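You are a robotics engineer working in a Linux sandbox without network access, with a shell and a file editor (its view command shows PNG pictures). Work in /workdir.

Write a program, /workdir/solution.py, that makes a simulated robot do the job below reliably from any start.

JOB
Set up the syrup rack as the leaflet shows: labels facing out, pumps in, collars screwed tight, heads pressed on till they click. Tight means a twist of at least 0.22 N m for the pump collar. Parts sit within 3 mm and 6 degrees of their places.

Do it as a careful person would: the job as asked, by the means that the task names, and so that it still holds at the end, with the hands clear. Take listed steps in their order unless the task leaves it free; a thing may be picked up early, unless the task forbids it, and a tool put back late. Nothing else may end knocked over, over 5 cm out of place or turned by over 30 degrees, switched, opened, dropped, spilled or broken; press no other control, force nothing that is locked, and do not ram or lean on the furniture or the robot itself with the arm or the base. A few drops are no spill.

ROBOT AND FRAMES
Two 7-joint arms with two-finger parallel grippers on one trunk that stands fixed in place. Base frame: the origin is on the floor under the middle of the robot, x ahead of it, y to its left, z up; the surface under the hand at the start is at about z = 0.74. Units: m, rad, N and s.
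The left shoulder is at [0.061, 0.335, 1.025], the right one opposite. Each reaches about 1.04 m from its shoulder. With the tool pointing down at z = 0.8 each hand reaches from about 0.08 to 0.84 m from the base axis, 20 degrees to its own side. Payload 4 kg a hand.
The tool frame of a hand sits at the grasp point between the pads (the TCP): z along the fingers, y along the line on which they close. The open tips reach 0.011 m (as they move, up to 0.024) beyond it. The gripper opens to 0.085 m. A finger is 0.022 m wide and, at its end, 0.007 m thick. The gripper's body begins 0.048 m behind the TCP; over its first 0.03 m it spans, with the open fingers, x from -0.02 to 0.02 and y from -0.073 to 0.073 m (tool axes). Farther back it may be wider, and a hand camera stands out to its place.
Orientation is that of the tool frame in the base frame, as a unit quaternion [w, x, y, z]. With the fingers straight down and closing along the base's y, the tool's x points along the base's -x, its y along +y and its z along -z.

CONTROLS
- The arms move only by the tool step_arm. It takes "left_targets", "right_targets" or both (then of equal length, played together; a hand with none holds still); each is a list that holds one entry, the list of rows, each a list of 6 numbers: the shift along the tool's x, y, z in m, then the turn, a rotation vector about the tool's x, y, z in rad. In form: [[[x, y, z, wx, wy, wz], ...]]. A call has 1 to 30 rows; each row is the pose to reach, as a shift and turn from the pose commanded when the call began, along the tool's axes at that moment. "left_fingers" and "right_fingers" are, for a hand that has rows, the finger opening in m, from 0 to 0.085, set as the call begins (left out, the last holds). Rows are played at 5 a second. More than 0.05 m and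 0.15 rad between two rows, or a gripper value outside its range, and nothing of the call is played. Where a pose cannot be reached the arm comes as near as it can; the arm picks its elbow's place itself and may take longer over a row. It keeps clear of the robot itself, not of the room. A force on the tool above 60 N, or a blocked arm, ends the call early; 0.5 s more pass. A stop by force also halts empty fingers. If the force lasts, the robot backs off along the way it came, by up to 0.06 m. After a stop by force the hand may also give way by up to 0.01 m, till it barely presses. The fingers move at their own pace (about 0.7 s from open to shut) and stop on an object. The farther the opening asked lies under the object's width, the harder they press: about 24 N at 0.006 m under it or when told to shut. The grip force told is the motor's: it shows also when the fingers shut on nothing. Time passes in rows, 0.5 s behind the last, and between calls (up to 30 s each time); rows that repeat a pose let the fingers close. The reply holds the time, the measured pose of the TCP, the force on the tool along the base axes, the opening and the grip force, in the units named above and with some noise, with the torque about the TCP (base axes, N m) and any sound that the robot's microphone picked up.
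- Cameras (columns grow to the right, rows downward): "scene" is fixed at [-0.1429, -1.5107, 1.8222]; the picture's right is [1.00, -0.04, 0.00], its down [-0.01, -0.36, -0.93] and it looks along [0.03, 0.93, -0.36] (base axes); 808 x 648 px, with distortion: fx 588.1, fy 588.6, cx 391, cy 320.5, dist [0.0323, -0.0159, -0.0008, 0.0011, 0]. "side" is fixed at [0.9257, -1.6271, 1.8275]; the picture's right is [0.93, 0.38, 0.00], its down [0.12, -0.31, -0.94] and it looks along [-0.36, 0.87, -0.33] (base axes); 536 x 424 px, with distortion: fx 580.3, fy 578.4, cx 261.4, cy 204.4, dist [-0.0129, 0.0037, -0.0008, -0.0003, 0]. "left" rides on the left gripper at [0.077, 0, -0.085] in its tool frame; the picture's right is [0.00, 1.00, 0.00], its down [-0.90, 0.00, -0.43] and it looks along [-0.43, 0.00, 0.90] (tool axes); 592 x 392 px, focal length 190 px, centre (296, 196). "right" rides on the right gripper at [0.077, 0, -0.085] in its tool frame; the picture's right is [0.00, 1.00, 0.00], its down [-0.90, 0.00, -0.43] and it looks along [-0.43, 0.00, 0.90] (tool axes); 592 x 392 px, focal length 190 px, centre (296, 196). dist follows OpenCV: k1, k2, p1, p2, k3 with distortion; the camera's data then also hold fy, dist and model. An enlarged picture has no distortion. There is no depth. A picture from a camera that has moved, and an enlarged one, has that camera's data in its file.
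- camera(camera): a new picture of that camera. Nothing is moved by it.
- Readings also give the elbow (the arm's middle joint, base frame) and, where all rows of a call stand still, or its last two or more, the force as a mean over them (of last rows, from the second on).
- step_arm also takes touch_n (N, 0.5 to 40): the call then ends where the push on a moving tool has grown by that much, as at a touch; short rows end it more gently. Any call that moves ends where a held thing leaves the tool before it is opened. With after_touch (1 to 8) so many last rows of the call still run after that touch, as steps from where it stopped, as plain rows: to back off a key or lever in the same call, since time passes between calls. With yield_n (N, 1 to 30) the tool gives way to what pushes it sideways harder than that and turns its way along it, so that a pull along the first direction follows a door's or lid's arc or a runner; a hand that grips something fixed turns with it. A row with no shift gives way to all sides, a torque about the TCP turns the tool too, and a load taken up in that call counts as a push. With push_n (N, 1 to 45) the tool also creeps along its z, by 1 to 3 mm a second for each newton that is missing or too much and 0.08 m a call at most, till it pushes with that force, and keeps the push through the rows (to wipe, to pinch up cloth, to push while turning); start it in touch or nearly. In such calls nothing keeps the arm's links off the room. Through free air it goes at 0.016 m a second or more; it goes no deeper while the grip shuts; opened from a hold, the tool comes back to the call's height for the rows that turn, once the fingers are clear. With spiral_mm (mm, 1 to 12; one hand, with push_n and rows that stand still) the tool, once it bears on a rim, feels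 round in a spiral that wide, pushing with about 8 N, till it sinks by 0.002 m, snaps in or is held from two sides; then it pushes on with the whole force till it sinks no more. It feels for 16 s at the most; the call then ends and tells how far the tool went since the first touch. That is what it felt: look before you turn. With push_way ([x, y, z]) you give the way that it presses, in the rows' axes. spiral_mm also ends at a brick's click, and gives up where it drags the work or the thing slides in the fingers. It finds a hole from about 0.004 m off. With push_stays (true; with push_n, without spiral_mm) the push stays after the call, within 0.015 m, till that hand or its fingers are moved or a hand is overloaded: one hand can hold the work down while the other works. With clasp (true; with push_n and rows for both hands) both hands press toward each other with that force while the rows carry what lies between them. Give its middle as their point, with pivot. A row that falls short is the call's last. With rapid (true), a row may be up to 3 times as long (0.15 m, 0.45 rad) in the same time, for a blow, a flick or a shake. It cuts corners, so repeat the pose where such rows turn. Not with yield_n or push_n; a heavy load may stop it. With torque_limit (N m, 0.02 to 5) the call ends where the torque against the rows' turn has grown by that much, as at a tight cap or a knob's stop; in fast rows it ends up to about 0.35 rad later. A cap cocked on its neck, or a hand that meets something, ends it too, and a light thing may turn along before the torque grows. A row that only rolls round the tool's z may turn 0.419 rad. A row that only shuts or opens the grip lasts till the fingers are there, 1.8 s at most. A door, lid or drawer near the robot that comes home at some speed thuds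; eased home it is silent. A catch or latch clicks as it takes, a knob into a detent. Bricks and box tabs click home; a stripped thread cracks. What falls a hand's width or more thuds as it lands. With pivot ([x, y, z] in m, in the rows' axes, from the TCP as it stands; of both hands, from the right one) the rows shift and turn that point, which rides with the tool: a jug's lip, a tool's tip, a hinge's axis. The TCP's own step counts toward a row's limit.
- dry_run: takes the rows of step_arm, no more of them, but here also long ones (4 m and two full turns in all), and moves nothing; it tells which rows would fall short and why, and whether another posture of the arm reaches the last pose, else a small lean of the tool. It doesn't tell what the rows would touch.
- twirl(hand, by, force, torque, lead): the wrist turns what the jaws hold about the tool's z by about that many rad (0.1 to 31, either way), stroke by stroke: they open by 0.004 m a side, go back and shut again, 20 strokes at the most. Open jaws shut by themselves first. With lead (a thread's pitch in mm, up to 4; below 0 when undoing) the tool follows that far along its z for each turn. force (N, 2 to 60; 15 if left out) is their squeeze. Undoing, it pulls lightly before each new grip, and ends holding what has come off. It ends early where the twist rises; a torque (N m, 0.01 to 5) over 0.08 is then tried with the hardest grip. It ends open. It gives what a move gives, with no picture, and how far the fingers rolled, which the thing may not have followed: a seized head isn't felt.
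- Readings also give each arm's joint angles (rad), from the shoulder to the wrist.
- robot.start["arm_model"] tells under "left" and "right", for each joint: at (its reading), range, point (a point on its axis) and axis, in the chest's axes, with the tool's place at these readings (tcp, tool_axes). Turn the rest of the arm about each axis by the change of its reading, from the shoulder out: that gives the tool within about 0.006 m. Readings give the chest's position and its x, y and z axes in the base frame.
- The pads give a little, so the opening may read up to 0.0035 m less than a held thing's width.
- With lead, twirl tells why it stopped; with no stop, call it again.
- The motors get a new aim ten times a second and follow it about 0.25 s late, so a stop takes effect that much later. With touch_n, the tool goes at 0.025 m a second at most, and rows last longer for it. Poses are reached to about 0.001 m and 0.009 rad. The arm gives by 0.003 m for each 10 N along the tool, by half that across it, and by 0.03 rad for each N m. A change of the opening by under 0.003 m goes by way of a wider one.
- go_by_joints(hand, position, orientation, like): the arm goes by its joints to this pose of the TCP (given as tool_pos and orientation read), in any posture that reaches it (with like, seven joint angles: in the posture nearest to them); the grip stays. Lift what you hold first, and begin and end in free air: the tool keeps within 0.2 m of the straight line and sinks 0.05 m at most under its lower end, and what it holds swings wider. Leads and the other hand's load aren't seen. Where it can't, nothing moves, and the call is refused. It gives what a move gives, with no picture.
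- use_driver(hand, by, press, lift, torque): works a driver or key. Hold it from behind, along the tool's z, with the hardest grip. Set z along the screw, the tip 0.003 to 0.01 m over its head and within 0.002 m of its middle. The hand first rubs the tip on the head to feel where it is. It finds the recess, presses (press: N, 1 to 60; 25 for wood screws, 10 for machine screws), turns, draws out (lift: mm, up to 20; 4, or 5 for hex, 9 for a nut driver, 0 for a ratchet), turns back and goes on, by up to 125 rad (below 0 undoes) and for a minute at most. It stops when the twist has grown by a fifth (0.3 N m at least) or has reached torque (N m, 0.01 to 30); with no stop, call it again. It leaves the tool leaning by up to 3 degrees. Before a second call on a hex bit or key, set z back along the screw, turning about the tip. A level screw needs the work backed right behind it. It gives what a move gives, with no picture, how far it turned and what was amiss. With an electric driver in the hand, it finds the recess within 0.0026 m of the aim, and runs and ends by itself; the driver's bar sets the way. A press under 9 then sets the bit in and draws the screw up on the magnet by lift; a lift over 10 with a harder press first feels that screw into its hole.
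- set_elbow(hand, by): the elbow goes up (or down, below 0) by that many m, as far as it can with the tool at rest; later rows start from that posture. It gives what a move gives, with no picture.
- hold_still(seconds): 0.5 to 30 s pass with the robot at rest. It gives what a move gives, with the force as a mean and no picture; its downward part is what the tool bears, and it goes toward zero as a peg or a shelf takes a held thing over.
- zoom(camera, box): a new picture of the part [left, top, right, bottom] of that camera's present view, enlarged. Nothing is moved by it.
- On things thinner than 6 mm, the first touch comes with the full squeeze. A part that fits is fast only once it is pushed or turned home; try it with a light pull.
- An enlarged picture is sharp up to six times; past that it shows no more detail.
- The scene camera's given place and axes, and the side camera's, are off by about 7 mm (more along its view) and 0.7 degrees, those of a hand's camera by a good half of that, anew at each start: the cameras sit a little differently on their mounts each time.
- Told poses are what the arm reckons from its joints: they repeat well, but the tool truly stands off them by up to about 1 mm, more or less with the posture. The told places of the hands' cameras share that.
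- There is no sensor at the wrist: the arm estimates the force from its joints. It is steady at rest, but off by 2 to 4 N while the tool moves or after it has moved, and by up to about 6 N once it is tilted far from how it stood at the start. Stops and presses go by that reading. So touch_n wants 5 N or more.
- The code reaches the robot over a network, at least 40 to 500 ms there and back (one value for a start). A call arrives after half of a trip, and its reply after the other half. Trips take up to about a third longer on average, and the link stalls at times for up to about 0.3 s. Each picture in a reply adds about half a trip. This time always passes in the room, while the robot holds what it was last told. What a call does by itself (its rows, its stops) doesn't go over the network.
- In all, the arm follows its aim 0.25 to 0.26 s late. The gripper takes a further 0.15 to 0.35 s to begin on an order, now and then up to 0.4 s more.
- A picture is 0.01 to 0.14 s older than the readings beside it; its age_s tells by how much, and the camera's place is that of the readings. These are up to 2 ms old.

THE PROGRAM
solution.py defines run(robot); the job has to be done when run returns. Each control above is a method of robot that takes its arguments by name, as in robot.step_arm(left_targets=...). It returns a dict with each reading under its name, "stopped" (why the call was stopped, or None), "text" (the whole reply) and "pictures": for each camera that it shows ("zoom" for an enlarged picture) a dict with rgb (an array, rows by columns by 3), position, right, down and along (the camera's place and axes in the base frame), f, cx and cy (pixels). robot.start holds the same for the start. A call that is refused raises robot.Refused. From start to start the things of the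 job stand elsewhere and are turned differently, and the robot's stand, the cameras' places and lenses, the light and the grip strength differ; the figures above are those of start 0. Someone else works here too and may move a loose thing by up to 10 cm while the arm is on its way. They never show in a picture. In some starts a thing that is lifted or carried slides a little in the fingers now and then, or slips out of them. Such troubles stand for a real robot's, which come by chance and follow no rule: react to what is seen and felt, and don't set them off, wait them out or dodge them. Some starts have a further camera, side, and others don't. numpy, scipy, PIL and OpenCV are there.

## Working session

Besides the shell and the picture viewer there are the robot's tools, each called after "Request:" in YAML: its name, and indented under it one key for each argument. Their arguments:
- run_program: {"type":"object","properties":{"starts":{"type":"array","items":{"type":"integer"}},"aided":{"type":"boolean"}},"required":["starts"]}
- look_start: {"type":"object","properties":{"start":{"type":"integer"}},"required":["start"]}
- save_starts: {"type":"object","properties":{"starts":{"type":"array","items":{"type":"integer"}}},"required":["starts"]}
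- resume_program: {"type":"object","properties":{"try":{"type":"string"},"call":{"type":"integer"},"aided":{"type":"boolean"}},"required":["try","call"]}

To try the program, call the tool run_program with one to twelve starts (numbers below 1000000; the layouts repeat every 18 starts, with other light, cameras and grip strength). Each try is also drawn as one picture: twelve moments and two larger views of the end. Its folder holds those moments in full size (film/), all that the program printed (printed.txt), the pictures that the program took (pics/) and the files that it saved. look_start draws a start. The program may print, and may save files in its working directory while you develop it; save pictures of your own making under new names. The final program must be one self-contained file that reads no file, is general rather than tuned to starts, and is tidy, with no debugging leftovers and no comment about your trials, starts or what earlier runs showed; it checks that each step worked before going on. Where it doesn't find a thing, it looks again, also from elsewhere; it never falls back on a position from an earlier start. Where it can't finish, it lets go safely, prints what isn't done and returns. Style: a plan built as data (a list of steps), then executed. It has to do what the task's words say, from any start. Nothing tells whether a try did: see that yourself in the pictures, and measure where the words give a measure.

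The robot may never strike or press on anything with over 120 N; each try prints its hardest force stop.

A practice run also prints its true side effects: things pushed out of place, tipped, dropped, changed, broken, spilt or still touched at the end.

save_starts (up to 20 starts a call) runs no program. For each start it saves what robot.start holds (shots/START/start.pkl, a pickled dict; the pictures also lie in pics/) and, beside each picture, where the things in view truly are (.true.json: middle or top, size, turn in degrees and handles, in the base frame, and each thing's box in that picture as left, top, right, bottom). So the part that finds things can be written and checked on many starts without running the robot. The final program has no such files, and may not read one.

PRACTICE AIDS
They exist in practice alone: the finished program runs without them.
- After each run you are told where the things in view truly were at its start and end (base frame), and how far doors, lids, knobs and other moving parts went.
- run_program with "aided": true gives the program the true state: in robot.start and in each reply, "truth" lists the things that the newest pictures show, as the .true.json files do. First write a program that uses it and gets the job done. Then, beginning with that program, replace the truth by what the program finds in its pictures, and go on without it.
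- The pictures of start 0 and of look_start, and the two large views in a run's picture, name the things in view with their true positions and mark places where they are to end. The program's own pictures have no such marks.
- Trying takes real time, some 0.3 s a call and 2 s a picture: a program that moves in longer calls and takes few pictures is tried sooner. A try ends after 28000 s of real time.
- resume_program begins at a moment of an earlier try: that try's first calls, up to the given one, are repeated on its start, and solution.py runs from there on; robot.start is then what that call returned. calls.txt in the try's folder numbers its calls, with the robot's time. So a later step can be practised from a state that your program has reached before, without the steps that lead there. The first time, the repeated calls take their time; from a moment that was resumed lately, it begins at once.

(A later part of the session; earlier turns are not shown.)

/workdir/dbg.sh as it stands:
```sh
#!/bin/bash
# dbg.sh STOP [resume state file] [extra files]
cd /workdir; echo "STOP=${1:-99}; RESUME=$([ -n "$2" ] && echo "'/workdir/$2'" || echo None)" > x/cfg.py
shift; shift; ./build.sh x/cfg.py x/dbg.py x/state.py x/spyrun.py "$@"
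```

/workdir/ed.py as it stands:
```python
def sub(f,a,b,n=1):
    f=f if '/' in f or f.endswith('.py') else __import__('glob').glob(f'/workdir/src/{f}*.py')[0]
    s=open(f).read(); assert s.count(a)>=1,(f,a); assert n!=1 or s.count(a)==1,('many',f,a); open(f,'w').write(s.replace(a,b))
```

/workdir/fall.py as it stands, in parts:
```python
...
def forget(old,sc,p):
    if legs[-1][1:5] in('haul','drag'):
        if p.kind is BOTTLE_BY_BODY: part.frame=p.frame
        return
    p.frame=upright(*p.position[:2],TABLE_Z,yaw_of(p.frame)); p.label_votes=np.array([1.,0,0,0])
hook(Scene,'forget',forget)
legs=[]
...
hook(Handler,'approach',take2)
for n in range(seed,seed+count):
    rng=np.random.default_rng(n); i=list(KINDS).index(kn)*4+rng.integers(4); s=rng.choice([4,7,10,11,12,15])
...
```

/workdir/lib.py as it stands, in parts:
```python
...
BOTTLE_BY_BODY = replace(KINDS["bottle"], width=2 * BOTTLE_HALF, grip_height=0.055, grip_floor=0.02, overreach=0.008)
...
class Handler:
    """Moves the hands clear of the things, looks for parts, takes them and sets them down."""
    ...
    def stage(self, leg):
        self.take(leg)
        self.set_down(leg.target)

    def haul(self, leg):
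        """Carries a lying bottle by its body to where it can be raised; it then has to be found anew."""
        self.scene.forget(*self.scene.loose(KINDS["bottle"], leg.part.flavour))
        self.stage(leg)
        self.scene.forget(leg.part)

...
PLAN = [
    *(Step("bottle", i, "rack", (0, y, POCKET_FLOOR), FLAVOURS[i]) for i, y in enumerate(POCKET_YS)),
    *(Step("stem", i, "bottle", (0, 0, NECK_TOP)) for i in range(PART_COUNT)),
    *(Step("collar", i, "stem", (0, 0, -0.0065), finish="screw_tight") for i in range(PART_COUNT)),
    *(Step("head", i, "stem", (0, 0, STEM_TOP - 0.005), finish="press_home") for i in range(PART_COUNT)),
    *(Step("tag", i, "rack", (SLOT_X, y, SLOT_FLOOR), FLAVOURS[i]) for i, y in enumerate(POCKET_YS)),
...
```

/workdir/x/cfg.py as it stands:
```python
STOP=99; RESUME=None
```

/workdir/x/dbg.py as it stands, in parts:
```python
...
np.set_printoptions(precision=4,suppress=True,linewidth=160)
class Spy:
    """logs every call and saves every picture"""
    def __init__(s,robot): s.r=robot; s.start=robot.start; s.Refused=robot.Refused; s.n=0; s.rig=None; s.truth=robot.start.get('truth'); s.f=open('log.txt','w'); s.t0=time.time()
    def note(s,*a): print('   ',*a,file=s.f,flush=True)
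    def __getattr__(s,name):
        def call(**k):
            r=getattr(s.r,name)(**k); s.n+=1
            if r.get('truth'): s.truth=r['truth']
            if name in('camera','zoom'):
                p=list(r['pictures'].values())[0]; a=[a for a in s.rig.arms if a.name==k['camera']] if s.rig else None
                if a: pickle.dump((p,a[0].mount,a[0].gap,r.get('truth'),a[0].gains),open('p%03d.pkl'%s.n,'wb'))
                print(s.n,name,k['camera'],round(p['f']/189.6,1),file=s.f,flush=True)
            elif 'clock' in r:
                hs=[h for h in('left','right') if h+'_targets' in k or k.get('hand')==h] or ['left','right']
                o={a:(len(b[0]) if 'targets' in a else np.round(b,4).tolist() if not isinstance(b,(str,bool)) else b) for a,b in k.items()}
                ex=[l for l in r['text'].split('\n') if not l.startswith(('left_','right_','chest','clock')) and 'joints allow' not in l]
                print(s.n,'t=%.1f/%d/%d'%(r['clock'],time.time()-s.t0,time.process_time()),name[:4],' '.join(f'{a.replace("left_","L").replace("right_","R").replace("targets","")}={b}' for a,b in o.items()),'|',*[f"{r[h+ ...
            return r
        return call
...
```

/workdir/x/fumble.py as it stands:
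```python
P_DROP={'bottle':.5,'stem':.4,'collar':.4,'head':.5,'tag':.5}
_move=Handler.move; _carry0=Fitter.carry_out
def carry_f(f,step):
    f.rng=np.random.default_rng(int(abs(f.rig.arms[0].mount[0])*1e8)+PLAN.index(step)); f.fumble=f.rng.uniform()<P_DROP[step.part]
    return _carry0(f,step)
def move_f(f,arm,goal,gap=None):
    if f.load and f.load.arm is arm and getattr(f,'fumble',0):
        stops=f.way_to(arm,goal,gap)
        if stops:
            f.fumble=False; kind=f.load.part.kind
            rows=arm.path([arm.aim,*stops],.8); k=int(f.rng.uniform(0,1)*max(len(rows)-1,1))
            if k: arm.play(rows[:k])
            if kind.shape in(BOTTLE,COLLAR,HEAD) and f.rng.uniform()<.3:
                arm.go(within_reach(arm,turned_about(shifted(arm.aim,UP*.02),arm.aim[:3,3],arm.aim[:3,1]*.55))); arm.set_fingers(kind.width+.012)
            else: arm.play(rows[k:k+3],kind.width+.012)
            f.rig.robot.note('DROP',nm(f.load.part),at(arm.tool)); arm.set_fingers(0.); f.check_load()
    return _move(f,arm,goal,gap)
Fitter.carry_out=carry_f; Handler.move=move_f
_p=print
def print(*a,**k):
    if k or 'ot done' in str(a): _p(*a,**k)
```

```bash
cd /workdir; python3 - <<'E'
s=open('fall.py').read()
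s=s.replace("""    if legs[-1][1:5] in('haul','drag'):
        if p.kind is BOTTLE_BY_BODY: part.frame=p.frame
        return
""","""    if legs[-1][1:5]=='drag': return
""")
s=s.replace("for n in range(seed","""def haul(f,leg):
    part.kind=BOTTLE_BY_BODY; leg.part=part
    try: f.stage(leg)
    finally: part.kind=kind
Handler.haul=haul
for n in range(seed""")
open('fall.py','w').write(s)
E
export OMP_NUM_THREADS=1 OPENBLAS_NUM_THREADS=1; (timeout 250 python3 -W ignore fall.py bottle 16 16 > /tmp/a.txt 2>&1 &  timeout 250 python3 -W ignore fall.py bottle 16 0 > /tmp/b.txt 2>&1; wait); cat /tmp/b.txt /tmp/a.txt | sed 's/SETBACK the bottle slipped straight down//g' | cut -c1-170
```

```text
0 ok  s11.3 f0 (-104,268,25) z>11 lraise:4/78 lseat:1/24  0s
1 ok  s11.1 f0 (-66,377,25) z>-58 lhaul:16/110 lraise:2/58 lseat:1/30  3s
2 ok  s7.3 f0 (-46,-117,57) z>-68 rhaul:13/78 rraise:2/50 rseat:1/30  3s
3 ok  s4.3 f0 (-262,197,25) z>-125 lraise:2/-34 lseat:3/36  1s
4 ok  s15.2 f0 (-82,396,25) z>-77 lraise:3/58 lseat:2/24  1s
5 ok  s12.2 f0 (-189,289,25) z>154 lraise:4/-66 lseat:2/24  0s
6 ok  s11.1 f0 (-139,171,25) z>132 lraise:3/-58 lseat:3/24  0s
7 ok  s11.3 f0 (-106,232,25) z>-10 lraise:6/90 lseat:1/24  0s
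8 ok  s7.2 f0 (-4,49,57) z>170 lraise:6/-58 lstage:7/30 rseat:1/24  1s
9 ok  s15.1 f0 (-161,359,25) z>6 lhaul:16/90 lraise:2/50 rseat:2/30  3s
10 ok  s15.3 f0 (-110,-63,25) z>91 lraise:7/-50 lseat:1/30  0s
11 ok  s4.0 f0 (-29,269,24) z>33 lhaul:13/90 lraise:2/66 lseat:1/30  3s
12 ok  s7.2 f0 (-111,110,25) z>92 lraise:9/-78 lseat:1/30  0s
13 ok  s15.3 f0 (-172,333,25) z>20 lraise:3/66 rseat:1/30  NOTKEPT (0.4464 0.3511 1.0800 y-160 t160 0s
14 ok  s12.0 f0 (-111,246,24) z>-61 lraise:3/66 lseat:1/30  0s
15 ok  s12.3 f0 (-51,276,25) z>59 lraise:3/78 lseat:1/30  1s
16 ok  s11.2 f0 (52,296,25) z>74 lraise:8/110 lseat:1/30  0s
17 ok  s15.2 f0 (-42,-20,57) z>155 lraise:5/-58 lstage:6/30 lseat:1/30  1s
18 ok  s10.3 f0 (-152,162,25) z>126 lraise:3/-58 lseat:2/30  1s
19 ok  s10.2 f0 (-92,362,25) z>-72 lraise:3/78 lseat:2/24  0s
20 ok  s7.3 f0 (10,56,57) z>29 rhaul:18/110 lraise:2/58 rseat:1/30  4s
21 ok  s12.1 f0 (-75,254,25) z>33 lraise:4/78 lseat:1/30  0s
22 ok  s10.3 f0 (-64,71,57) z>-69 ldrag:16/102 lraise:3/78 lseat:1/30  3s
23 ok  s12.0 f0 (-171,217,24) z>102 lraise:5/-90 lseat:2/30  0s
24 ok  s7.1 f0 (-170,220,24) z>-33 lhaul:14/90 lraise:3/66 lseat:1/30  4s
25 ok  s4.2 f0 (-21,-136,56) z>77 rraise:8/110 rseat:1/30  0s
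26 ok  s10.3 f0 (-280,228,25) z>64 lraise:3/42 rseat:1/30  1s
27 ok  s12.0 f0 (-15,121,56) z>-43 lraise:8/110 lseat:1/30  0s
28 ok  s15.2 f0 (-124,349,25) z>132 lraise:5/-78 lseat:1/30  1s
29 ok  s4.3 f0 (-250,249,25) z>-163 lraise:4/-66 rstage:7/30 rseat:1/30  1s
30 ok  s7.0 f0 (-61,129,56) z>100 lraise:10/-90 lseat:2/30  0s
31 ok  s15.2 f0 (16,-52,57) z>16 rhaul:15/110 lraise:7/90 rseat:1/30  4s
```

```bash
cd /workdir; python3 - <<'E'
from ed import sub
sub('x/dbg.py',"            r=getattr(s.r,name)(**k); s.n+=1\n","            if time.time()-s.t0>CAP*60: s.note('CAPPED'); print('Not done: capped'); raise KeyboardInterrupt\n            r=getattr(s.r,name)(**k); s.n+=1\n")
sub('x/dbg.py',"class Spy:","CAP=85\nclass Spy:")
E
cat > x/only.py <<'E'
CAP=35; PLAN[:]=[s for s in PLAN if s.part in('bottle','tag')]
E
./dbg.sh 99 "" x/fumble.py x/only.py; grep -m1 -o "t=[0-9./]*" <(tail -3 runs/019_start38/log.txt); df -h /workdir | tail -1
```

```text
t=1545.5/3758/167
/dev/vda        252G   19G   63G  23% /
```

Request:
run_program:
  starts: [48,49,50,51,52,53,54,55,56,57,58,59]
  aided: true

```text
start 48: the program ran to its end; ended at 616 s after 428 calls; force stops 0; side effects: none; picture: runs/020_start48/film.png
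truly, at the start (base frame, m): caramel bottle middle [0.537, 0.279, 0.806], turned 66.0 degrees; pump stem middle [0.61, -0.215, 0.83], turned -90.0 degrees; caramel tag middle [0.485, 0.041, 0.763], turned -90.0 degrees; banana bottle middle [0.703, 0.329, 0.806], turned -137.0 degrees; pump stem middle [0.61, -0.275, 0.83], turned -90.0 degrees; banana tag middle [0.485, 0.197, 0.763], turned -90.0 degrees; cherry bottle middle [0.486, 0.401, 0.806], turned -153.0 degrees; pump stem middle [0.68, -0.215, 0.83], turned -90.0 degrees; cherry tag middle [0.485, -0.037, 0.763], turned -90.0 degrees; mint bottle middle [0.717, 0.465, 0.806], turned -150.0 degrees; pump stem middle [0.68, -0.275, 0.83], turned -90.0 degrees; mint tag middle [0.485, 0.119, 0.763], turned -90.0 degrees; pump collar middle [0.33, 0.233, 0.749], turned -4.0 degrees; pump head middle [0.429, -0.147, 0.752], turned -60.0 degrees; pump collar middle [0.555, -0.131, 0.749], turned 70.0 degrees; pump head middle [0.525, -0.263, 0.752], turned -116.0 degrees
truly, at the end (base frame, m): caramel bottle middle [0.708, 0.185, 0.813], turned -91.0 degrees; pump stem middle [0.61, -0.215, 0.83], turned -90.0 degrees; caramel tag middle [0.648, 0.185, 0.781], turned -90.0 degrees; banana bottle middle [0.708, 0.095, 0.813], turned -89.0 degrees; pump stem middle [0.61, -0.275, 0.83], turned -90.0 degrees; banana tag middle [0.648, 0.095, 0.781], turned -90.0 degrees; cherry bottle middle [0.708, 0.005, 0.813], turned -91.0 degrees; pump stem middle [0.68, -0.215, 0.83], turned -90.0 degrees; cherry tag middle [0.648, 0.002, 0.787], turned -91.0 degrees; mint bottle middle [0.709, -0.085, 0.813], turned -90.0 degrees; pump stem middle [0.68, -0.275, 0.83], turned -90.0 degrees; mint tag middle [0.648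, -0.085, 0.781], turned 90.0 degrees; pump collar middle [0.33, 0.233, 0.749], turned -4.0 degrees; pump head middle [0.429, -0.147, 0.752], turned -60.0 degrees; pump collar middle [0.555, -0.131, 0.749], turned 70.0 degrees; pump head middle [0.525, -0.263, 0.752], turned -116.0 degrees

start 49: the program ran to its end; ended at 907 s after 503 calls; force stops 0; side effects: none; picture: runs/020_start49/film.png
truly, at the start (base frame, m): caramel bottle middle [0.514, 0.304, 0.806], turned 74.0 degrees; pump stem middle [0.66, -0.265, 0.83], turned -90.0 degrees; caramel tag middle [0.535, -0.009, 0.763], turned -90.0 degrees; banana bottle middle [0.709, 0.329, 0.806], turned 70.0 degrees; pump stem middle [0.66, -0.325, 0.83], turned -90.0 degrees; banana tag middle [0.535, 0.147, 0.763], turned -90.0 degrees; cherry bottle middle [0.523, 0.433, 0.806], turned 154.0 degrees; pump stem middle [0.73, -0.265, 0.83], turned -90.0 degrees; cherry tag middle [0.535, -0.087, 0.763], turned -90.0 degrees; mint bottle middle [0.611, 0.233, 0.806], turned 81.0 degrees; pump stem middle [0.73, -0.325, 0.83], turned -90.0 degrees; mint tag middle [0.535, 0.069, 0.763], turned -90.0 degrees; pump collar middle [0.619, 0.056, 0.749], turned 167.0 degrees; pump head middle [0.609, -0.031, 0.752], turned 21.0 degrees; pump collar middle [0.842, 0.265, 0.749], turned -40.0 degrees; pump head middle [0.452, -0.075, 0.752], turned -23.0 degrees
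truly, at the end (base frame, m): caramel bottle middle [0.759, 0.135, 0.813], turned -90.0 degrees; pump stem middle [0.66, -0.265, 0.83], turned -90.0 degrees; caramel tag middle [0.698, 0.135, 0.781], turned -90.0 degrees; banana bottle middle [0.758, 0.045, 0.813], turned -91.0 degrees; pump stem middle [0.66, -0.325, 0.83], turned -90.0 degrees; banana tag middle [0.698, 0.045, 0.781], turned 90.0 degrees; cherry bottle middle [0.757, -0.046, 0.813], turned -90.0 degrees; pump stem middle [0.73, -0.265, 0.83], turned -90.0 degrees; cherry tag middle [0.698, -0.045, 0.781], turned -90.0 degrees; mint bottle middle [0.759, -0.136, 0.813], turned -90.0 degrees; pump stem middle [0.73, -0.325, 0.83], turned -90.0 degrees; mint tag middle [0.698, -0.135, 0.781], turned -90.0 degrees; pump collar middle [0.624, 0.059, 0.749], turned 163.0 degrees; pump head middle [0.611, -0.032, 0.752], turned 19.0 degrees; pump collar middle [0.842, 0.265, 0.749], turned -40.0 degrees; pump head middle [0.452, -0.075, 0.752], turned -23.0 degrees

start 50: the program ran to its end; ended at 631 s after 419 calls; force stops 0; side effects: none; picture: runs/020_start50/film.png
truly, at the start (base frame, m): caramel bottle middle [0.636, 0.383, 0.806], turned -128.0 degrees; pump stem middle [0.66, -0.215, 0.83], turned -90.0 degrees; caramel tag middle [0.535, 0.041, 0.763], turned -90.0 degrees; banana bottle middle [0.598, 0.199, 0.806], turned 121.0 degrees; pump stem middle [0.66, -0.275, 0.83], turned -90.0 degrees; banana tag middle [0.535, 0.197, 0.763], turned -90.0 degrees; cherry bottle middle [0.77, 0.542, 0.806], turned -120.0 degrees; pump stem middle [0.73, -0.215, 0.83], turned -90.0 degrees; cherry tag middle [0.535, -0.037, 0.763], turned -90.0 degrees; mint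 bottle middle [0.629, 0.108, 0.806], turned -42.0 degrees; pump stem middle [0.73, -0.275, 0.83], turned -90.0 degrees; mint tag middle [0.535, 0.119, 0.763], turned -90.0 degrees; pump collar middle [0.879, 0.33, 0.749], turned -161.0 degrees; pump head middle [0.6, -0.251, 0.752], turned -5.0 degrees; pump collar middle [0.429, 0.099, 0.749], turned 105.0 degrees; pump head middle [0.611, 0.013, 0.752], turned -121.0 degrees
truly, at the end (base frame, m): caramel bottle middle [0.758, 0.185, 0.813], turned -90.0 degrees; pump stem middle [0.66, -0.215, 0.83], turned -90.0 degrees; caramel tag middle [0.698, 0.185, 0.781], turned -90.0 degrees; banana bottle middle [0.758, 0.095, 0.813], turned -90.0 degrees; pump stem middle [0.66, -0.275, 0.83], turned -90.0 degrees; banana tag middle [0.698, 0.095, 0.781], turned -89.0 degrees; cherry bottle middle [0.758, 0.005, 0.813], turned -90.0 degrees; pump stem middle [0.73, -0.215, 0.83], turned -90.0 degrees; cherry tag middle [0.698, 0.005, 0.781], turned -90.0 degrees; mint bottle middle [0.759, -0.085, 0.813], turned -90.0 degrees; pump stem middle [0.73, -0.275, 0.83], turned -90.0 degrees; mint tag middle [0.698, -0.085, 0.781], turned -90.0 degrees; pump collar middle [0.879, 0.33, 0.749], turned -161.0 degrees; pump head middle [0.6, -0.251, 0.752], turned -5.0 degrees; pump collar middle [0.429, 0.099, 0.749], turned 105.0 degrees; pump head middle [0.553, -0.181, 0.751], turned 53.0 degrees

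start 51: the program ran to its end; ended at 591 s after 392 calls; force stops 0; side effects: none; picture: runs/020_start51/film.png
truly, at the start (base frame, m): caramel bottle middle [0.674, 0.333, 0.806], turned 87.0 degrees; pump stem middle [0.61, -0.215, 0.83], turned -90.0 degrees; caramel tag middle [0.485, 0.041, 0.763], turned -90.0 degrees; banana bottle middle [0.58, 0.376, 0.806], turned -29.0 degrees; pump stem middle [0.61, -0.275, 0.83], turned -90.0 degrees; banana tag middle [0.485, 0.197, 0.763], turned -90.0 degrees; cherry bottle middle [0.578, 0.473, 0.806], turned 2.0 degrees; pump stem middle [0.68, -0.215, 0.83], turned -90.0 degrees; cherry tag middle [0.485, -0.037, 0.763], turned -90.0 degrees; mint bottle middle [0.461, 0.457, 0.806], turned -78.0 degrees; pump stem middle [0.68, -0.275, 0.83], turned -90.0 degrees; mint tag middle [0.485, 0.119, 0.763], turned -90.0 degrees; pump collar middle [0.56, 0.166, 0.749], turned 79.0 degrees; pump head middle [0.554, -0.169, 0.752], turned 158.0 degrees; pump collar middle [0.353, 0.205, 0.749], turned 95.0 degrees; pump head middle [0.484, -0.143, 0.752], turned 150.0 degrees
truly, at the end (base frame, m): caramel bottle middle [0.708, 0.184, 0.813], turned -90.0 degrees; pump stem middle [0.61, -0.215, 0.83], turned -90.0 degrees; caramel tag middle [0.648, 0.185, 0.781], turned -90.0 degrees; banana bottle middle [0.708, 0.096, 0.813], turned -90.0 degrees; pump stem middle [0.61, -0.275, 0.83], turned -90.0 degrees; banana tag middle [0.648, 0.095, 0.781], turned -90.0 degrees; cherry bottle middle [0.709, 0.006, 0.813], turned -90.0 degrees; pump stem middle [0.68, -0.215, 0.83], turned -90.0 degrees; cherry tag middle [0.648, 0.005, 0.781], turned -90.0 degrees; mint bottle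 middle [0.707, -0.085, 0.813], turned -90.0 degrees; pump stem middle [0.68, -0.275, 0.83], turned -90.0 degrees; mint tag middle [0.648, -0.085, 0.781], turned -90.0 degrees; pump collar middle [0.561, 0.168, 0.749], turned 80.0 degrees; pump head middle [0.554, -0.169, 0.752], turned 158.0 degrees; pump collar middle [0.353, 0.205, 0.749], turned 95.0 degrees; pump head middle [0.484, -0.143, 0.752], turned 150.0 degrees

start 52: the program ran to its end; ended at 988 s after 586 calls; force stops 0; side effects: none; picture: runs/020_start52/film.png
truly, at the start (base frame, m): caramel bottle middle [0.456, 0.118, 0.806], turned 114.0 degrees; pump stem middle [0.66, -0.265, 0.83], turned -90.0 degrees; caramel tag middle [0.535, -0.009, 0.763], turned -90.0 degrees; banana bottle middle [0.44, 0.226, 0.806], turned 49.0 degrees; pump stem middle [0.66, -0.325, 0.83], turned -90.0 degrees; banana tag middle [0.535, 0.147, 0.763], turned -90.0 degrees; cherry bottle middle [0.675, 0.35, 0.806], turned 36.0 degrees; pump stem middle [0.73, -0.265, 0.83], turned -90.0 degrees; cherry tag middle [0.535, -0.087, 0.763], turned -90.0 degrees; mint bottle middle [0.846, 0.47, 0.806], turned -80.0 degrees; pump stem middle [0.73, -0.325, 0.83], turned -90.0 degrees; mint tag middle [0.535, 0.069, 0.763], turned -90.0 degrees; pump collar middle [0.701, 0.269, 0.749], turned -24.0 degrees; pump head middle [0.592, 0.218, 0.752], turned 11.0 degrees; pump collar middle [0.616, -0.043, 0.749], turned 128.0 degrees; pump head middle [0.464, -0.164, 0.752], turned 20.0 degrees
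truly, at the end (base frame, m): caramel bottle middle [0.759, 0.135, 0.813], turned -90.0 degrees; pump stem middle [0.66, -0.265, 0.83], turned -90.0 degrees; caramel tag middle [0.698, 0.136, 0.781], turned -90.0 degrees; banana bottle middle [0.757, 0.046, 0.813], turned -90.0 degrees; pump stem middle [0.66, -0.325, 0.83], turned -90.0 degrees; banana tag middle [0.698, 0.045, 0.781], turned -90.0 degrees; cherry bottle middle [0.757, -0.045, 0.813], turned -90.0 degrees; pump stem middle [0.73, -0.265, 0.83], turned -90.0 degrees; cherry tag middle [0.698, -0.044, 0.781], turned -90.0 degrees; mint bottle middle [0.758, -0.134, 0.813], turned -90.0 degrees; pump stem middle [0.73, -0.325, 0.83], turned -90.0 degrees; mint tag middle [0.698, -0.135, 0.781], turned -90.0 degrees; pump collar middle [0.7, 0.276, 0.749], turned -24.0 degrees; pump head middle [0.551, 0.225, 0.752], turned -47.0 degrees; pump collar middle [0.617, -0.042, 0.749], turned 129.0 degrees; pump head middle [0.464, -0.164, 0.752], turned 20.0 degrees
Not done: capped

start 53: the program ran to its end; ended at 495 s after 319 calls; force stops 0; side effects: none; picture: runs/020_start53/film.png
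truly, at the start (base frame, m): caramel bottle middle [0.64, 0.303, 0.806], turned -46.0 degrees; pump stem middle [0.61, -0.215, 0.83], turned -90.0 degrees; caramel tag middle [0.485, 0.041, 0.763], turned -90.0 degrees; banana bottle middle [0.386, 0.405, 0.806], turned -18.0 degrees; pump stem middle [0.61, -0.275, 0.83], turned -90.0 degrees; banana tag middle [0.485, 0.197, 0.763], turned -90.0 degrees; cherry bottle middle [0.805, 0.383, 0.806], turned -167.0 degrees; pump stem middle [0.68, -0.215, 0.83], turned -90.0 degrees; cherry tag middle [0.485, -0.037, 0.763], turned -90.0 degrees; mint bottle middle [0.483, 0.461, 0.806], turned -76.0 degrees; pump stem middle [0.68, -0.275, 0.83], turned -90.0 degrees; mint tag middle [0.485, 0.119, 0.763], turned -90.0 degrees; pump collar middle [0.567, 0.203, 0.749], turned -116.0 degrees; pump head middle [0.494, -0.353, 0.752], turned -91.0 degrees; pump collar middle [0.402, -0.029, 0.749], turned -104.0 degrees; pump head middle [0.56, -0.051, 0.752], turned 13.0 degrees
truly, at the end (base frame, m): caramel bottle middle [0.708, 0.184, 0.813], turned -90.0 degrees; pump stem middle [0.61, -0.215, 0.83], turned -90.0 degrees; caramel tag middle [0.648, 0.185, 0.781], turned -90.0 degrees; banana bottle middle [0.709, 0.096, 0.812], turned -90.0 degrees; pump stem middle [0.61, -0.275, 0.83], turned -90.0 degrees; banana tag middle [0.648, 0.095, 0.781], turned -90.0 degrees; cherry bottle middle [0.708, 0.005, 0.813], turned -88.0 degrees; pump stem middle [0.68, -0.215, 0.83], turned -90.0 degrees; cherry tag middle [0.481, -0.036, 0.763], turned -90.0 degrees; mint bottle middle [0.708, -0.084, 0.813], turned -90.0 degrees; pump stem middle [0.68, -0.275, 0.83], turned -90.0 degrees; mint tag middle [0.648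, -0.085, 0.781], turned -90.0 degrees; pump collar middle [0.567, 0.203, 0.749], turned -116.0 degrees; pump head middle [0.494, -0.353, 0.752], turned -91.0 degrees; pump collar middle [0.402, -0.029, 0.749], turned -104.0 degrees; pump head middle [0.491, -0.066, 0.764], turned -34.0 degrees
Not done: tag of the cherry syrup

start 54: the program ran to its end; ended at 535 s after 362 calls; force stops 0; side effects: none; picture: runs/020_start54/film.png
truly, at the start (base frame, m): caramel bottle middle [0.712, 0.585, 0.806], turned -175.0 degrees; pump stem middle [0.66, -0.115, 0.83], turned -90.0 degrees; caramel tag middle [0.535, 0.141, 0.763], turned -90.0 degrees; banana bottle middle [0.858, 0.468, 0.806], turned 149.0 degrees; pump stem middle [0.66, -0.175, 0.83], turned -90.0 degrees; banana tag middle [0.535, 0.297, 0.763], turned -90.0 degrees; cherry bottle middle [0.398, 0.319, 0.806], turned -97.0 degrees; pump stem middle [0.73, -0.115, 0.83], turned -90.0 degrees; cherry tag middle [0.535, 0.063, 0.763], turned -90.0 degrees; mint bottle middle [0.488, 0.455, 0.806], turned 166.0 degrees; pump stem middle [0.73, -0.175, 0.83], turned -90.0 degrees; mint tag middle [0.535, 0.219, 0.763], turned -90.0 degrees; pump collar middle [0.837, 0.39, 0.749], turned -109.0 degrees; pump head middle [0.652, 0.389, 0.752], turned 173.0 degrees; pump collar middle [0.714, 0.484, 0.749], turned 175.0 degrees; pump head middle [0.588, 0.281, 0.752], turned -160.0 degrees
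truly, at the end (base frame, m): caramel bottle middle [0.758, 0.285, 0.813], turned -89.0 degrees; pump stem middle [0.66, -0.115, 0.83], turned -90.0 degrees; caramel tag middle [0.698, 0.286, 0.781], turned -90.0 degrees; banana bottle middle [0.758, 0.195, 0.813], turned -90.0 degrees; pump stem middle [0.66, -0.175, 0.83], turned -90.0 degrees; banana tag middle [0.698, 0.196, 0.781], turned -90.0 degrees; cherry bottle middle [0.759, 0.105, 0.813], turned -90.0 degrees; pump stem middle [0.73, -0.115, 0.83], turned -90.0 degrees; cherry tag middle [0.698, 0.105, 0.781], turned 90.0 degrees; mint bottle middle [0.759, 0.015, 0.813], turned -90.0 degrees; pump stem middle [0.73, -0.175, 0.83], turned -90.0 degrees; mint tag middle [0.698, 0.016, 0.781], turned -90.0 degrees; pump collar middle [0.837, 0.39, 0.749], turned -109.0 degrees; pump head middle [0.652, 0.389, 0.752], turned 173.0 degrees; pump collar middle [0.714, 0.484, 0.749], turned 175.0 degrees; pump head middle [0.588, 0.281, 0.752], turned -160.0 degrees

start 55: the program ran to its end; ended at 724 s after 439 calls; force stops 0; side effects: none; picture: runs/020_start55/film.png
truly, at the start (base frame, m): caramel bottle middle [0.698, 0.345, 0.806], turned 13.0 degrees; pump stem middle [0.66, -0.215, 0.83], turned -90.0 degrees; caramel tag middle [0.535, 0.041, 0.763], turned -90.0 degrees; banana bottle middle [0.553, 0.454, 0.806], turned -39.0 degrees; pump stem middle [0.66, -0.275, 0.83], turned -90.0 degrees; banana tag middle [0.535, 0.197, 0.763], turned -90.0 degrees; cherry bottle middle [0.695, 0.442, 0.806], turned -47.0 degrees; pump stem middle [0.73, -0.215, 0.83], turned -90.0 degrees; cherry tag middle [0.535, -0.037, 0.763], turned -90.0 degrees; mint bottle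 middle [0.444, 0.083, 0.806], turned -165.0 degrees; pump stem middle [0.73, -0.275, 0.83], turned -90.0 degrees; mint tag middle [0.535, 0.119, 0.763], turned -90.0 degrees; pump collar middle [0.58, 0.28, 0.749], turned 102.0 degrees; pump head middle [0.598, 0.149, 0.752], turned -179.0 degrees; pump collar middle [0.592, -0.092, 0.749], turned 173.0 degrees; pump head middle [0.843, -0.291, 0.752], turned 154.0 degrees
truly, at the end (base frame, m): caramel bottle middle [0.759, 0.184, 0.812], turned -90.0 degrees; pump stem middle [0.66, -0.215, 0.83], turned -90.0 degrees; caramel tag middle [0.698, 0.185, 0.781], turned -90.0 degrees; banana bottle middle [0.759, 0.095, 0.812], turned -90.0 degrees; pump stem middle [0.66, -0.275, 0.83], turned -90.0 degrees; banana tag middle [0.698, 0.095, 0.781], turned -90.0 degrees; cherry bottle middle [0.758, 0.004, 0.813], turned -90.0 degrees; pump stem middle [0.73, -0.215, 0.83], turned -90.0 degrees; cherry tag middle [0.698, 0.005, 0.781], turned -90.0 degrees; mint bottle middle [0.758, -0.084, 0.813], turned -90.0 degrees; pump stem middle [0.73, -0.275, 0.83], turned -90.0 degrees; mint tag middle [0.698, -0.085, 0.781], turned -90.0 degrees; pump collar middle [0.58, 0.28, 0.749], turned 102.0 degrees; pump head middle [0.592, 0.151, 0.752], turned 177.0 degrees; pump collar middle [0.592, -0.092, 0.749], turned 173.0 degrees; pump head middle [0.843, -0.291, 0.752], turned 154.0 degrees

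start 56: the program ran to its end; ended at 763 s after 544 calls; force stops 0; side effects: none; picture: runs/020_start56/film.png
truly, at the start (base frame, m): caramel bottle middle [0.401, 0.189, 0.806], turned -82.0 degrees; pump stem middle [0.61, -0.265, 0.83], turned -90.0 degrees; caramel tag middle [0.485, -0.009, 0.763], turned -90.0 degrees; banana bottle middle [0.743, 0.46, 0.806], turned -10.0 degrees; pump stem middle [0.61, -0.325, 0.83], turned -90.0 degrees; banana tag middle [0.485, 0.147, 0.763], turned -90.0 degrees; cherry bottle middle [0.829, 0.316, 0.806], turned 94.0 degrees; pump stem middle [0.68, -0.265, 0.83], turned -90.0 degrees; cherry tag middle [0.485, -0.087, 0.763], turned -90.0 degrees; mint bottle middle [0.385, 0.33, 0.806], turned -18.0 degrees; pump stem middle [0.68, -0.325, 0.83], turned -90.0 degrees; mint tag middle [0.485, 0.069, 0.763], turned -90.0 degrees; pump collar middle [0.714, 0.321, 0.749], turned -171.0 degrees; pump head middle [0.587, -0.032, 0.752], turned 147.0 degrees; pump collar middle [0.552, 0.162, 0.749], turned 119.0 degrees; pump head middle [0.554, -0.116, 0.752], turned -33.0 degrees
truly, at the end (base frame, m): caramel bottle middle [0.708, 0.135, 0.812], turned -91.0 degrees; pump stem middle [0.61, -0.265, 0.83], turned -90.0 degrees; caramel tag middle [0.648, 0.135, 0.781], turned -91.0 degrees; banana bottle middle [0.709, 0.045, 0.813], turned -91.0 degrees; pump stem middle [0.61, -0.325, 0.83], turned -90.0 degrees; banana tag middle [0.648, 0.045, 0.781], turned 90.0 degrees; cherry bottle middle [0.708, -0.046, 0.813], turned -90.0 degrees; pump stem middle [0.68, -0.265, 0.83], turned -90.0 degrees; cherry tag middle [0.648, -0.045, 0.781], turned -90.0 degrees; mint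 bottle middle [0.709, -0.136, 0.813], turned -90.0 degrees; pump stem middle [0.68, -0.325, 0.83], turned -90.0 degrees; mint tag middle [0.648, -0.135, 0.781], turned -90.0 degrees; pump collar middle [0.714, 0.321, 0.749], turned -171.0 degrees; pump head middle [0.587, -0.032, 0.752], turned 147.0 degrees; pump collar middle [0.513, 0.217, 0.749], turned 134.0 degrees; pump head middle [0.554, -0.116, 0.752], turned -33.0 degrees

start 57: the program ran to its end; ended at 723 s after 522 calls; force stops 0; side effects: none; picture: runs/020_start57/film.png
truly, at the start (base frame, m): caramel bottle middle [0.598, 0.271, 0.806], turned -148.0 degrees; pump stem middle [0.66, -0.215, 0.83], turned -90.0 degrees; caramel tag middle [0.535, 0.041, 0.763], turned -90.0 degrees; banana bottle middle [0.954, 0.352, 0.806], turned -61.0 degrees; pump stem middle [0.66, -0.275, 0.83], turned -90.0 degrees; banana tag middle [0.535, 0.197, 0.763], turned -90.0 degrees; cherry bottle middle [0.717, 0.461, 0.806], turned 126.0 degrees; pump stem middle [0.73, -0.215, 0.83], turned -90.0 degrees; cherry tag middle [0.535, -0.037, 0.763], turned -90.0 degrees; mint bottle middle [0.649, 0.162, 0.806], turned -111.0 degrees; pump stem middle [0.73, -0.275, 0.83], turned -90.0 degrees; mint tag middle [0.535, 0.119, 0.763], turned -90.0 degrees; pump collar middle [0.747, 0.307, 0.749], turned 130.0 degrees; pump head middle [0.566, -0.284, 0.752], turned 81.0 degrees; pump collar middle [0.586, 0.384, 0.749], turned 126.0 degrees; pump head middle [0.445, 0.002, 0.752], turned 176.0 degrees
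truly, at the end (base frame, m): caramel bottle middle [0.758, 0.184, 0.813], turned -90.0 degrees; pump stem middle [0.66, -0.215, 0.83], turned -90.0 degrees; caramel tag middle [0.698, 0.185, 0.781], turned 90.0 degrees; banana bottle middle [0.759, 0.094, 0.813], turned -90.0 degrees; pump stem middle [0.66, -0.275, 0.83], turned -90.0 degrees; banana tag middle [0.698, 0.095, 0.781], turned -90.0 degrees; cherry bottle middle [0.758, 0.004, 0.813], turned -90.0 degrees; pump stem middle [0.73, -0.215, 0.83], turned -90.0 degrees; cherry tag middle [0.698, 0.005, 0.781], turned -90.0 degrees; mint bottle middle [0.758, -0.085, 0.813], turned -90.0 degrees; pump stem middle [0.73, -0.275, 0.83], turned -90.0 degrees; mint tag middle [0.698, -0.085, 0.781], turned -90.0 degrees; pump collar middle [0.747, 0.307, 0.749], turned 130.0 degrees; pump head middle [0.566, -0.284, 0.752], turned 81.0 degrees; pump collar middle [0.586, 0.384, 0.749], turned 126.0 degrees; pump head middle [0.445, 0.002, 0.752], turned 176.0 degrees

start 58: the program ran to its end; ended at 371 s after 267 calls; force stops 0; side effects: none; picture: runs/020_start58/film.png
truly, at the start (base frame, m): caramel bottle middle [0.726, 0.345, 0.806], turned 62.0 degrees; pump stem middle [0.66, -0.265, 0.83], turned -90.0 degrees; caramel tag middle [0.535, -0.009, 0.763], turned -90.0 degrees; banana bottle middle [0.818, 0.26, 0.806], turned -85.0 degrees; pump stem middle [0.66, -0.325, 0.83], turned -90.0 degrees; banana tag middle [0.535, 0.147, 0.763], turned -90.0 degrees; cherry bottle middle [0.496, 0.314, 0.806], turned 156.0 degrees; pump stem middle [0.73, -0.265, 0.83], turned -90.0 degrees; cherry tag middle [0.535, -0.087, 0.763], turned -90.0 degrees; mint bottle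 middle [0.466, 0.226, 0.806], turned 102.0 degrees; pump stem middle [0.73, -0.325, 0.83], turned -90.0 degrees; mint tag middle [0.535, 0.069, 0.763], turned -90.0 degrees; pump collar middle [0.605, 0.003, 0.749], turned 0.0 degrees; pump head middle [0.626, -0.138, 0.752], turned 78.0 degrees; pump collar middle [0.475, -0.052, 0.749], turned -165.0 degrees; pump head middle [0.582, -0.208, 0.752], turned -76.0 degrees
truly, at the end (base frame, m): caramel bottle middle [0.759, 0.135, 0.813], turned -90.0 degrees; pump stem middle [0.66, -0.265, 0.83], turned -90.0 degrees; caramel tag middle [0.698, 0.135, 0.781], turned -90.0 degrees; banana bottle middle [0.759, 0.045, 0.813], turned -90.0 degrees; pump stem middle [0.66, -0.325, 0.83], turned -90.0 degrees; banana tag middle [0.698, 0.045, 0.781], turned -90.0 degrees; cherry bottle middle [0.759, -0.045, 0.813], turned -90.0 degrees; pump stem middle [0.73, -0.265, 0.83], turned -90.0 degrees; cherry tag middle [0.698, -0.045, 0.781], turned 90.0 degrees; mint bottle middle [0.759, -0.134, 0.813], turned -90.0 degrees; pump stem middle [0.73, -0.325, 0.83], turned -90.0 degrees; mint tag middle [0.698, -0.135, 0.781], turned -90.0 degrees; pump collar middle [0.605, 0.007, 0.749], turned -4.0 degrees; pump head middle [0.626, -0.138, 0.752], turned 78.0 degrees; pump collar middle [0.475, -0.052, 0.749], turned -165.0 degrees; pump head middle [0.582, -0.208, 0.752], turned -76.0 degrees

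start 59: the program ran to its end; ended at 1024 s after 553 calls; force stops 0; side effects: sy tag3 is still touched; picture: runs/020_start59/film.png
truly, at the start (base frame, m): caramel bottle middle [0.683, 0.403, 0.806], turned 43.0 degrees; pump stem middle [0.61, -0.215, 0.83], turned -90.0 degrees; caramel tag middle [0.485, 0.041, 0.763], turned -90.0 degrees; banana bottle middle [0.462, 0.46, 0.806], turned -47.0 degrees; pump stem middle [0.61, -0.275, 0.83], turned -90.0 degrees; banana tag middle [0.485, 0.197, 0.763], turned -90.0 degrees; cherry bottle middle [0.508, 0.36, 0.806], turned 27.0 degrees; pump stem middle [0.68, -0.215, 0.83], turned -90.0 degrees; cherry tag middle [0.485, -0.037, 0.763], turned -90.0 degrees; mint bottle middle [0.754, 0.314, 0.806], turned -25.0 degrees; pump stem middle [0.68, -0.275, 0.83], turned -90.0 degrees; mint tag middle [0.485, 0.119, 0.763], turned -90.0 degrees; pump collar middle [0.409, 0.187, 0.749], turned 81.0 degrees; pump head middle [0.564, 0.025, 0.752], turned 178.0 degrees; pump collar middle [0.537, 0.12, 0.749], turned -157.0 degrees; pump head middle [0.427, 0.117, 0.752], turned -7.0 degrees
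truly, at the end (base frame, m): caramel bottle middle [0.708, 0.185, 0.813], turned -89.0 degrees; pump stem middle [0.61, -0.215, 0.83], turned -90.0 degrees; caramel tag middle [0.648, 0.185, 0.781], turned -90.0 degrees; banana bottle middle [0.709, 0.096, 0.813], turned -90.0 degrees; pump stem middle [0.61, -0.275, 0.83], turned -90.0 degrees; banana tag middle [0.535, 0.067, 0.743], turned -96.0 degrees; cherry bottle middle [0.709, 0.006, 0.813], turned -90.0 degrees; pump stem middle [0.68, -0.215, 0.83], turned -90.0 degrees; cherry tag middle [0.648, 0.005, 0.781], turned 90.0 degrees; mint bottle middle [0.708, -0.084, 0.813], turned -89.0 degrees; pump stem middle [0.68, -0.275, 0.83], turned -90.0 degrees; mint tag middle [0.648, -0.084, 0.803], turned -90.0 degrees; pump collar middle [0.4, 0.191, 0.749], turned 83.0 degrees; pump head middle [0.555, -0.011, 0.751], turned -143.0 degrees; pump collar middle [0.538, 0.086, 0.755], turned 162.0 degrees; pump head middle [0.427, 0.117, 0.752], turned -7.0 degrees
Not done: capped
```

```bash
cd /workdir; python3 ev.py bottle,tag 700 runs/020_* | awk 'NF>9 || $3=="BAD"' | cut -c1-330; echo; python3 ev.py bottle,tag 700 runs/020_* | wc -l
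```

```text
48 s0 ok lseat SLIP@50 x +(t90) lrais-78 +(t0) lseat
48 s2 ok lseat SLIP@129 x +(t90) x +head(t73) lhaul66 x +(t90) lrais110 +(t0) lseat
48 s7 ok lseat askew lstag48 SLIP@377 x +(t92) ldrag71 x +(t92) lseat50
49 s0 ok lseat SLIP@50 x +(t90) lrais-110 +(t0) lseat
49 s1 ok lseat SLIP@113 x +(t90) lrais-50 +(t0) lseat
49 s4 ok rseat SLIP@221 x +(t92) rdrag98 x +(t90) rseat66
49 s5 ok rseat SLIP@275 x +(t90) ldrag-86 x +(t90) lstag-78 lseat50
49 s7 ok lseat SLIP@411 x +(t0) lseat nogrip x +(t89) rdrag113 x +(t90) rdrag118 x +(t90) ldrag-97 x +(t90) lseat50
50 s2 ok lseat SLIP@110 x +(t90) ldrag128 x +(t90) ldrag121 x +(t90) lhaul110 x +(t90) lrais78 +(t0) lseat
50 s3 ok lseat SLIP@219 x +(t90) x*2 +head(t81) rrais-78 SLIP@241 x +(t90) lrais-58 SLIP@256 x +(t90) rrais58 DOWN@271 gone x +(t90) rrais-58 DOWN@289 gone x +(t90) rrais66 +(t0) rseat
51 s0 ok lseat SLIP@50 x +(t90) x +collar(t0) lrais110 +(t0) lseat
51 s1 ok lseat SLIP@110 x +(t90) x +collar(t0) lrais-90 +(t0) rseat
51 s3 ok lseat SLIP@194 x +(t90) lrais58 +(t0) lseat
51 s5 ok rseat SLIP@280 x +(t90) ldrag105 x +(t86) rseat66 nogrip x +(t90) lstag66 rseat
52 s0 ok lseat SLIP@46 x +(t77) x +collar(t142) lrais78 +(t0) lseat
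52 s1 ok lseat SLIP@117 x +(t90) lrais58 +(t0) rseat
52 s2 ok lseat SLIP@181 x +(t90) x*2 +head(t0) lrais-90 collar-gone x +collar(t0) lrais90 +(t0) lseat
52 s3 ok lseat DOWN@257 rseat gone x +(t89) rdrag120 x +(t89) rdrag98 x +(t90) rdrag95 x +(t91) rdrag121 x +(t90) rrais110 +(t0) rseat
52 s6 ok lseat SLIP@445 x +(t90) rdrag106 x +(t90) rstag78 lseat50
52 s7 ok lseat SLIP@532 x +(t90) rdrag95 x +(t90) lstag90 lseat50
53 s2 ok lseat SLIP@92 x +(t90) x*5 +head(t11) rrais-66 +(t0) lseat
54 s2 ok rseat SLIP@115 x +(t65) lrais78 +(t0) lseat
54 s3 ok lseat SLIP@173 x +(t80) lrais-50 +(t0) lseat
54 s6 ok rseat gone x +(t90) lseat50 SLIP@287 x +(t92) rseat50
55 s1 ok lseat SLIP@66 x +(t72) lrais-34 +(t0) lseat
55 s2 ok lseat SLIP@123 x +(t88) x +collar(t0) lrais58 DOWN@143 gone x +(t90) lrais78 +(t0) lseat
55 s3 ok lseat head-gone x +head(t0) lseat SLIP@211 +(t0) lseat
55 s5 ok rseat SLIP@271 x +(t90) rdrag143 x +(t90) lseat50
56 s0 ok rseat SLIP@64 x +(t81) lrais-50 SLIP@80 x +(t90) lhaul-66 x +(t90) lrais-58 +(t0) lseat
56 s1 ok lseat SLIP@158 x +(t90) x +collar(t0) x +collar(t0) lrais-42 +(t0) lseat
56 s2 ok lstag30 under lstag30 rseat noin rseat gone +(t0) rseat
56 s7 ok lseat gone x +(t90) lseat50 SLIP@515 x +(t90) lseat58
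57 s1 ok lseat SLIP@67 x +(t90) ldrag-53 x +(t90) lrais-50 +(t0) lseat noin lseat gone +(t0) lseat
57 s2 ok lstag30 SLIP@214 x +(t90) ldrag128 x +(t90) lhaul110 x +(t90) rrais-58 SLIP@263 x +(t90) rrais-58 +(t0) rseat noin rseat
57 s4 ok rseat SLIP@396 x +(t89) lstag-78 DOWN@415 lseat58 gone x +(t88) lseat50
59 s1 ok lseat SLIP@140 x +(t90) lrais110 +(t0) rseat
59 s3 ok lseat SLIP@221 x +(t90) x*2 +head(t75) rrais-66 gone x +(t97) rrais-78 +(t0) rseat
59 s4 ok rseat nogrip x +(t90) rseat50 SLIP@313 x +(t90) lseat58
59 s5 ok rseat askew lstag-24 SLIP@357 x +(t88) rseat58 nogrip x +(t90) rdrag-82 x +(t90) rstag-50 rseat unseated x +(t90) lstag78 blocked x +collar(t180) x +(t90)

60
```

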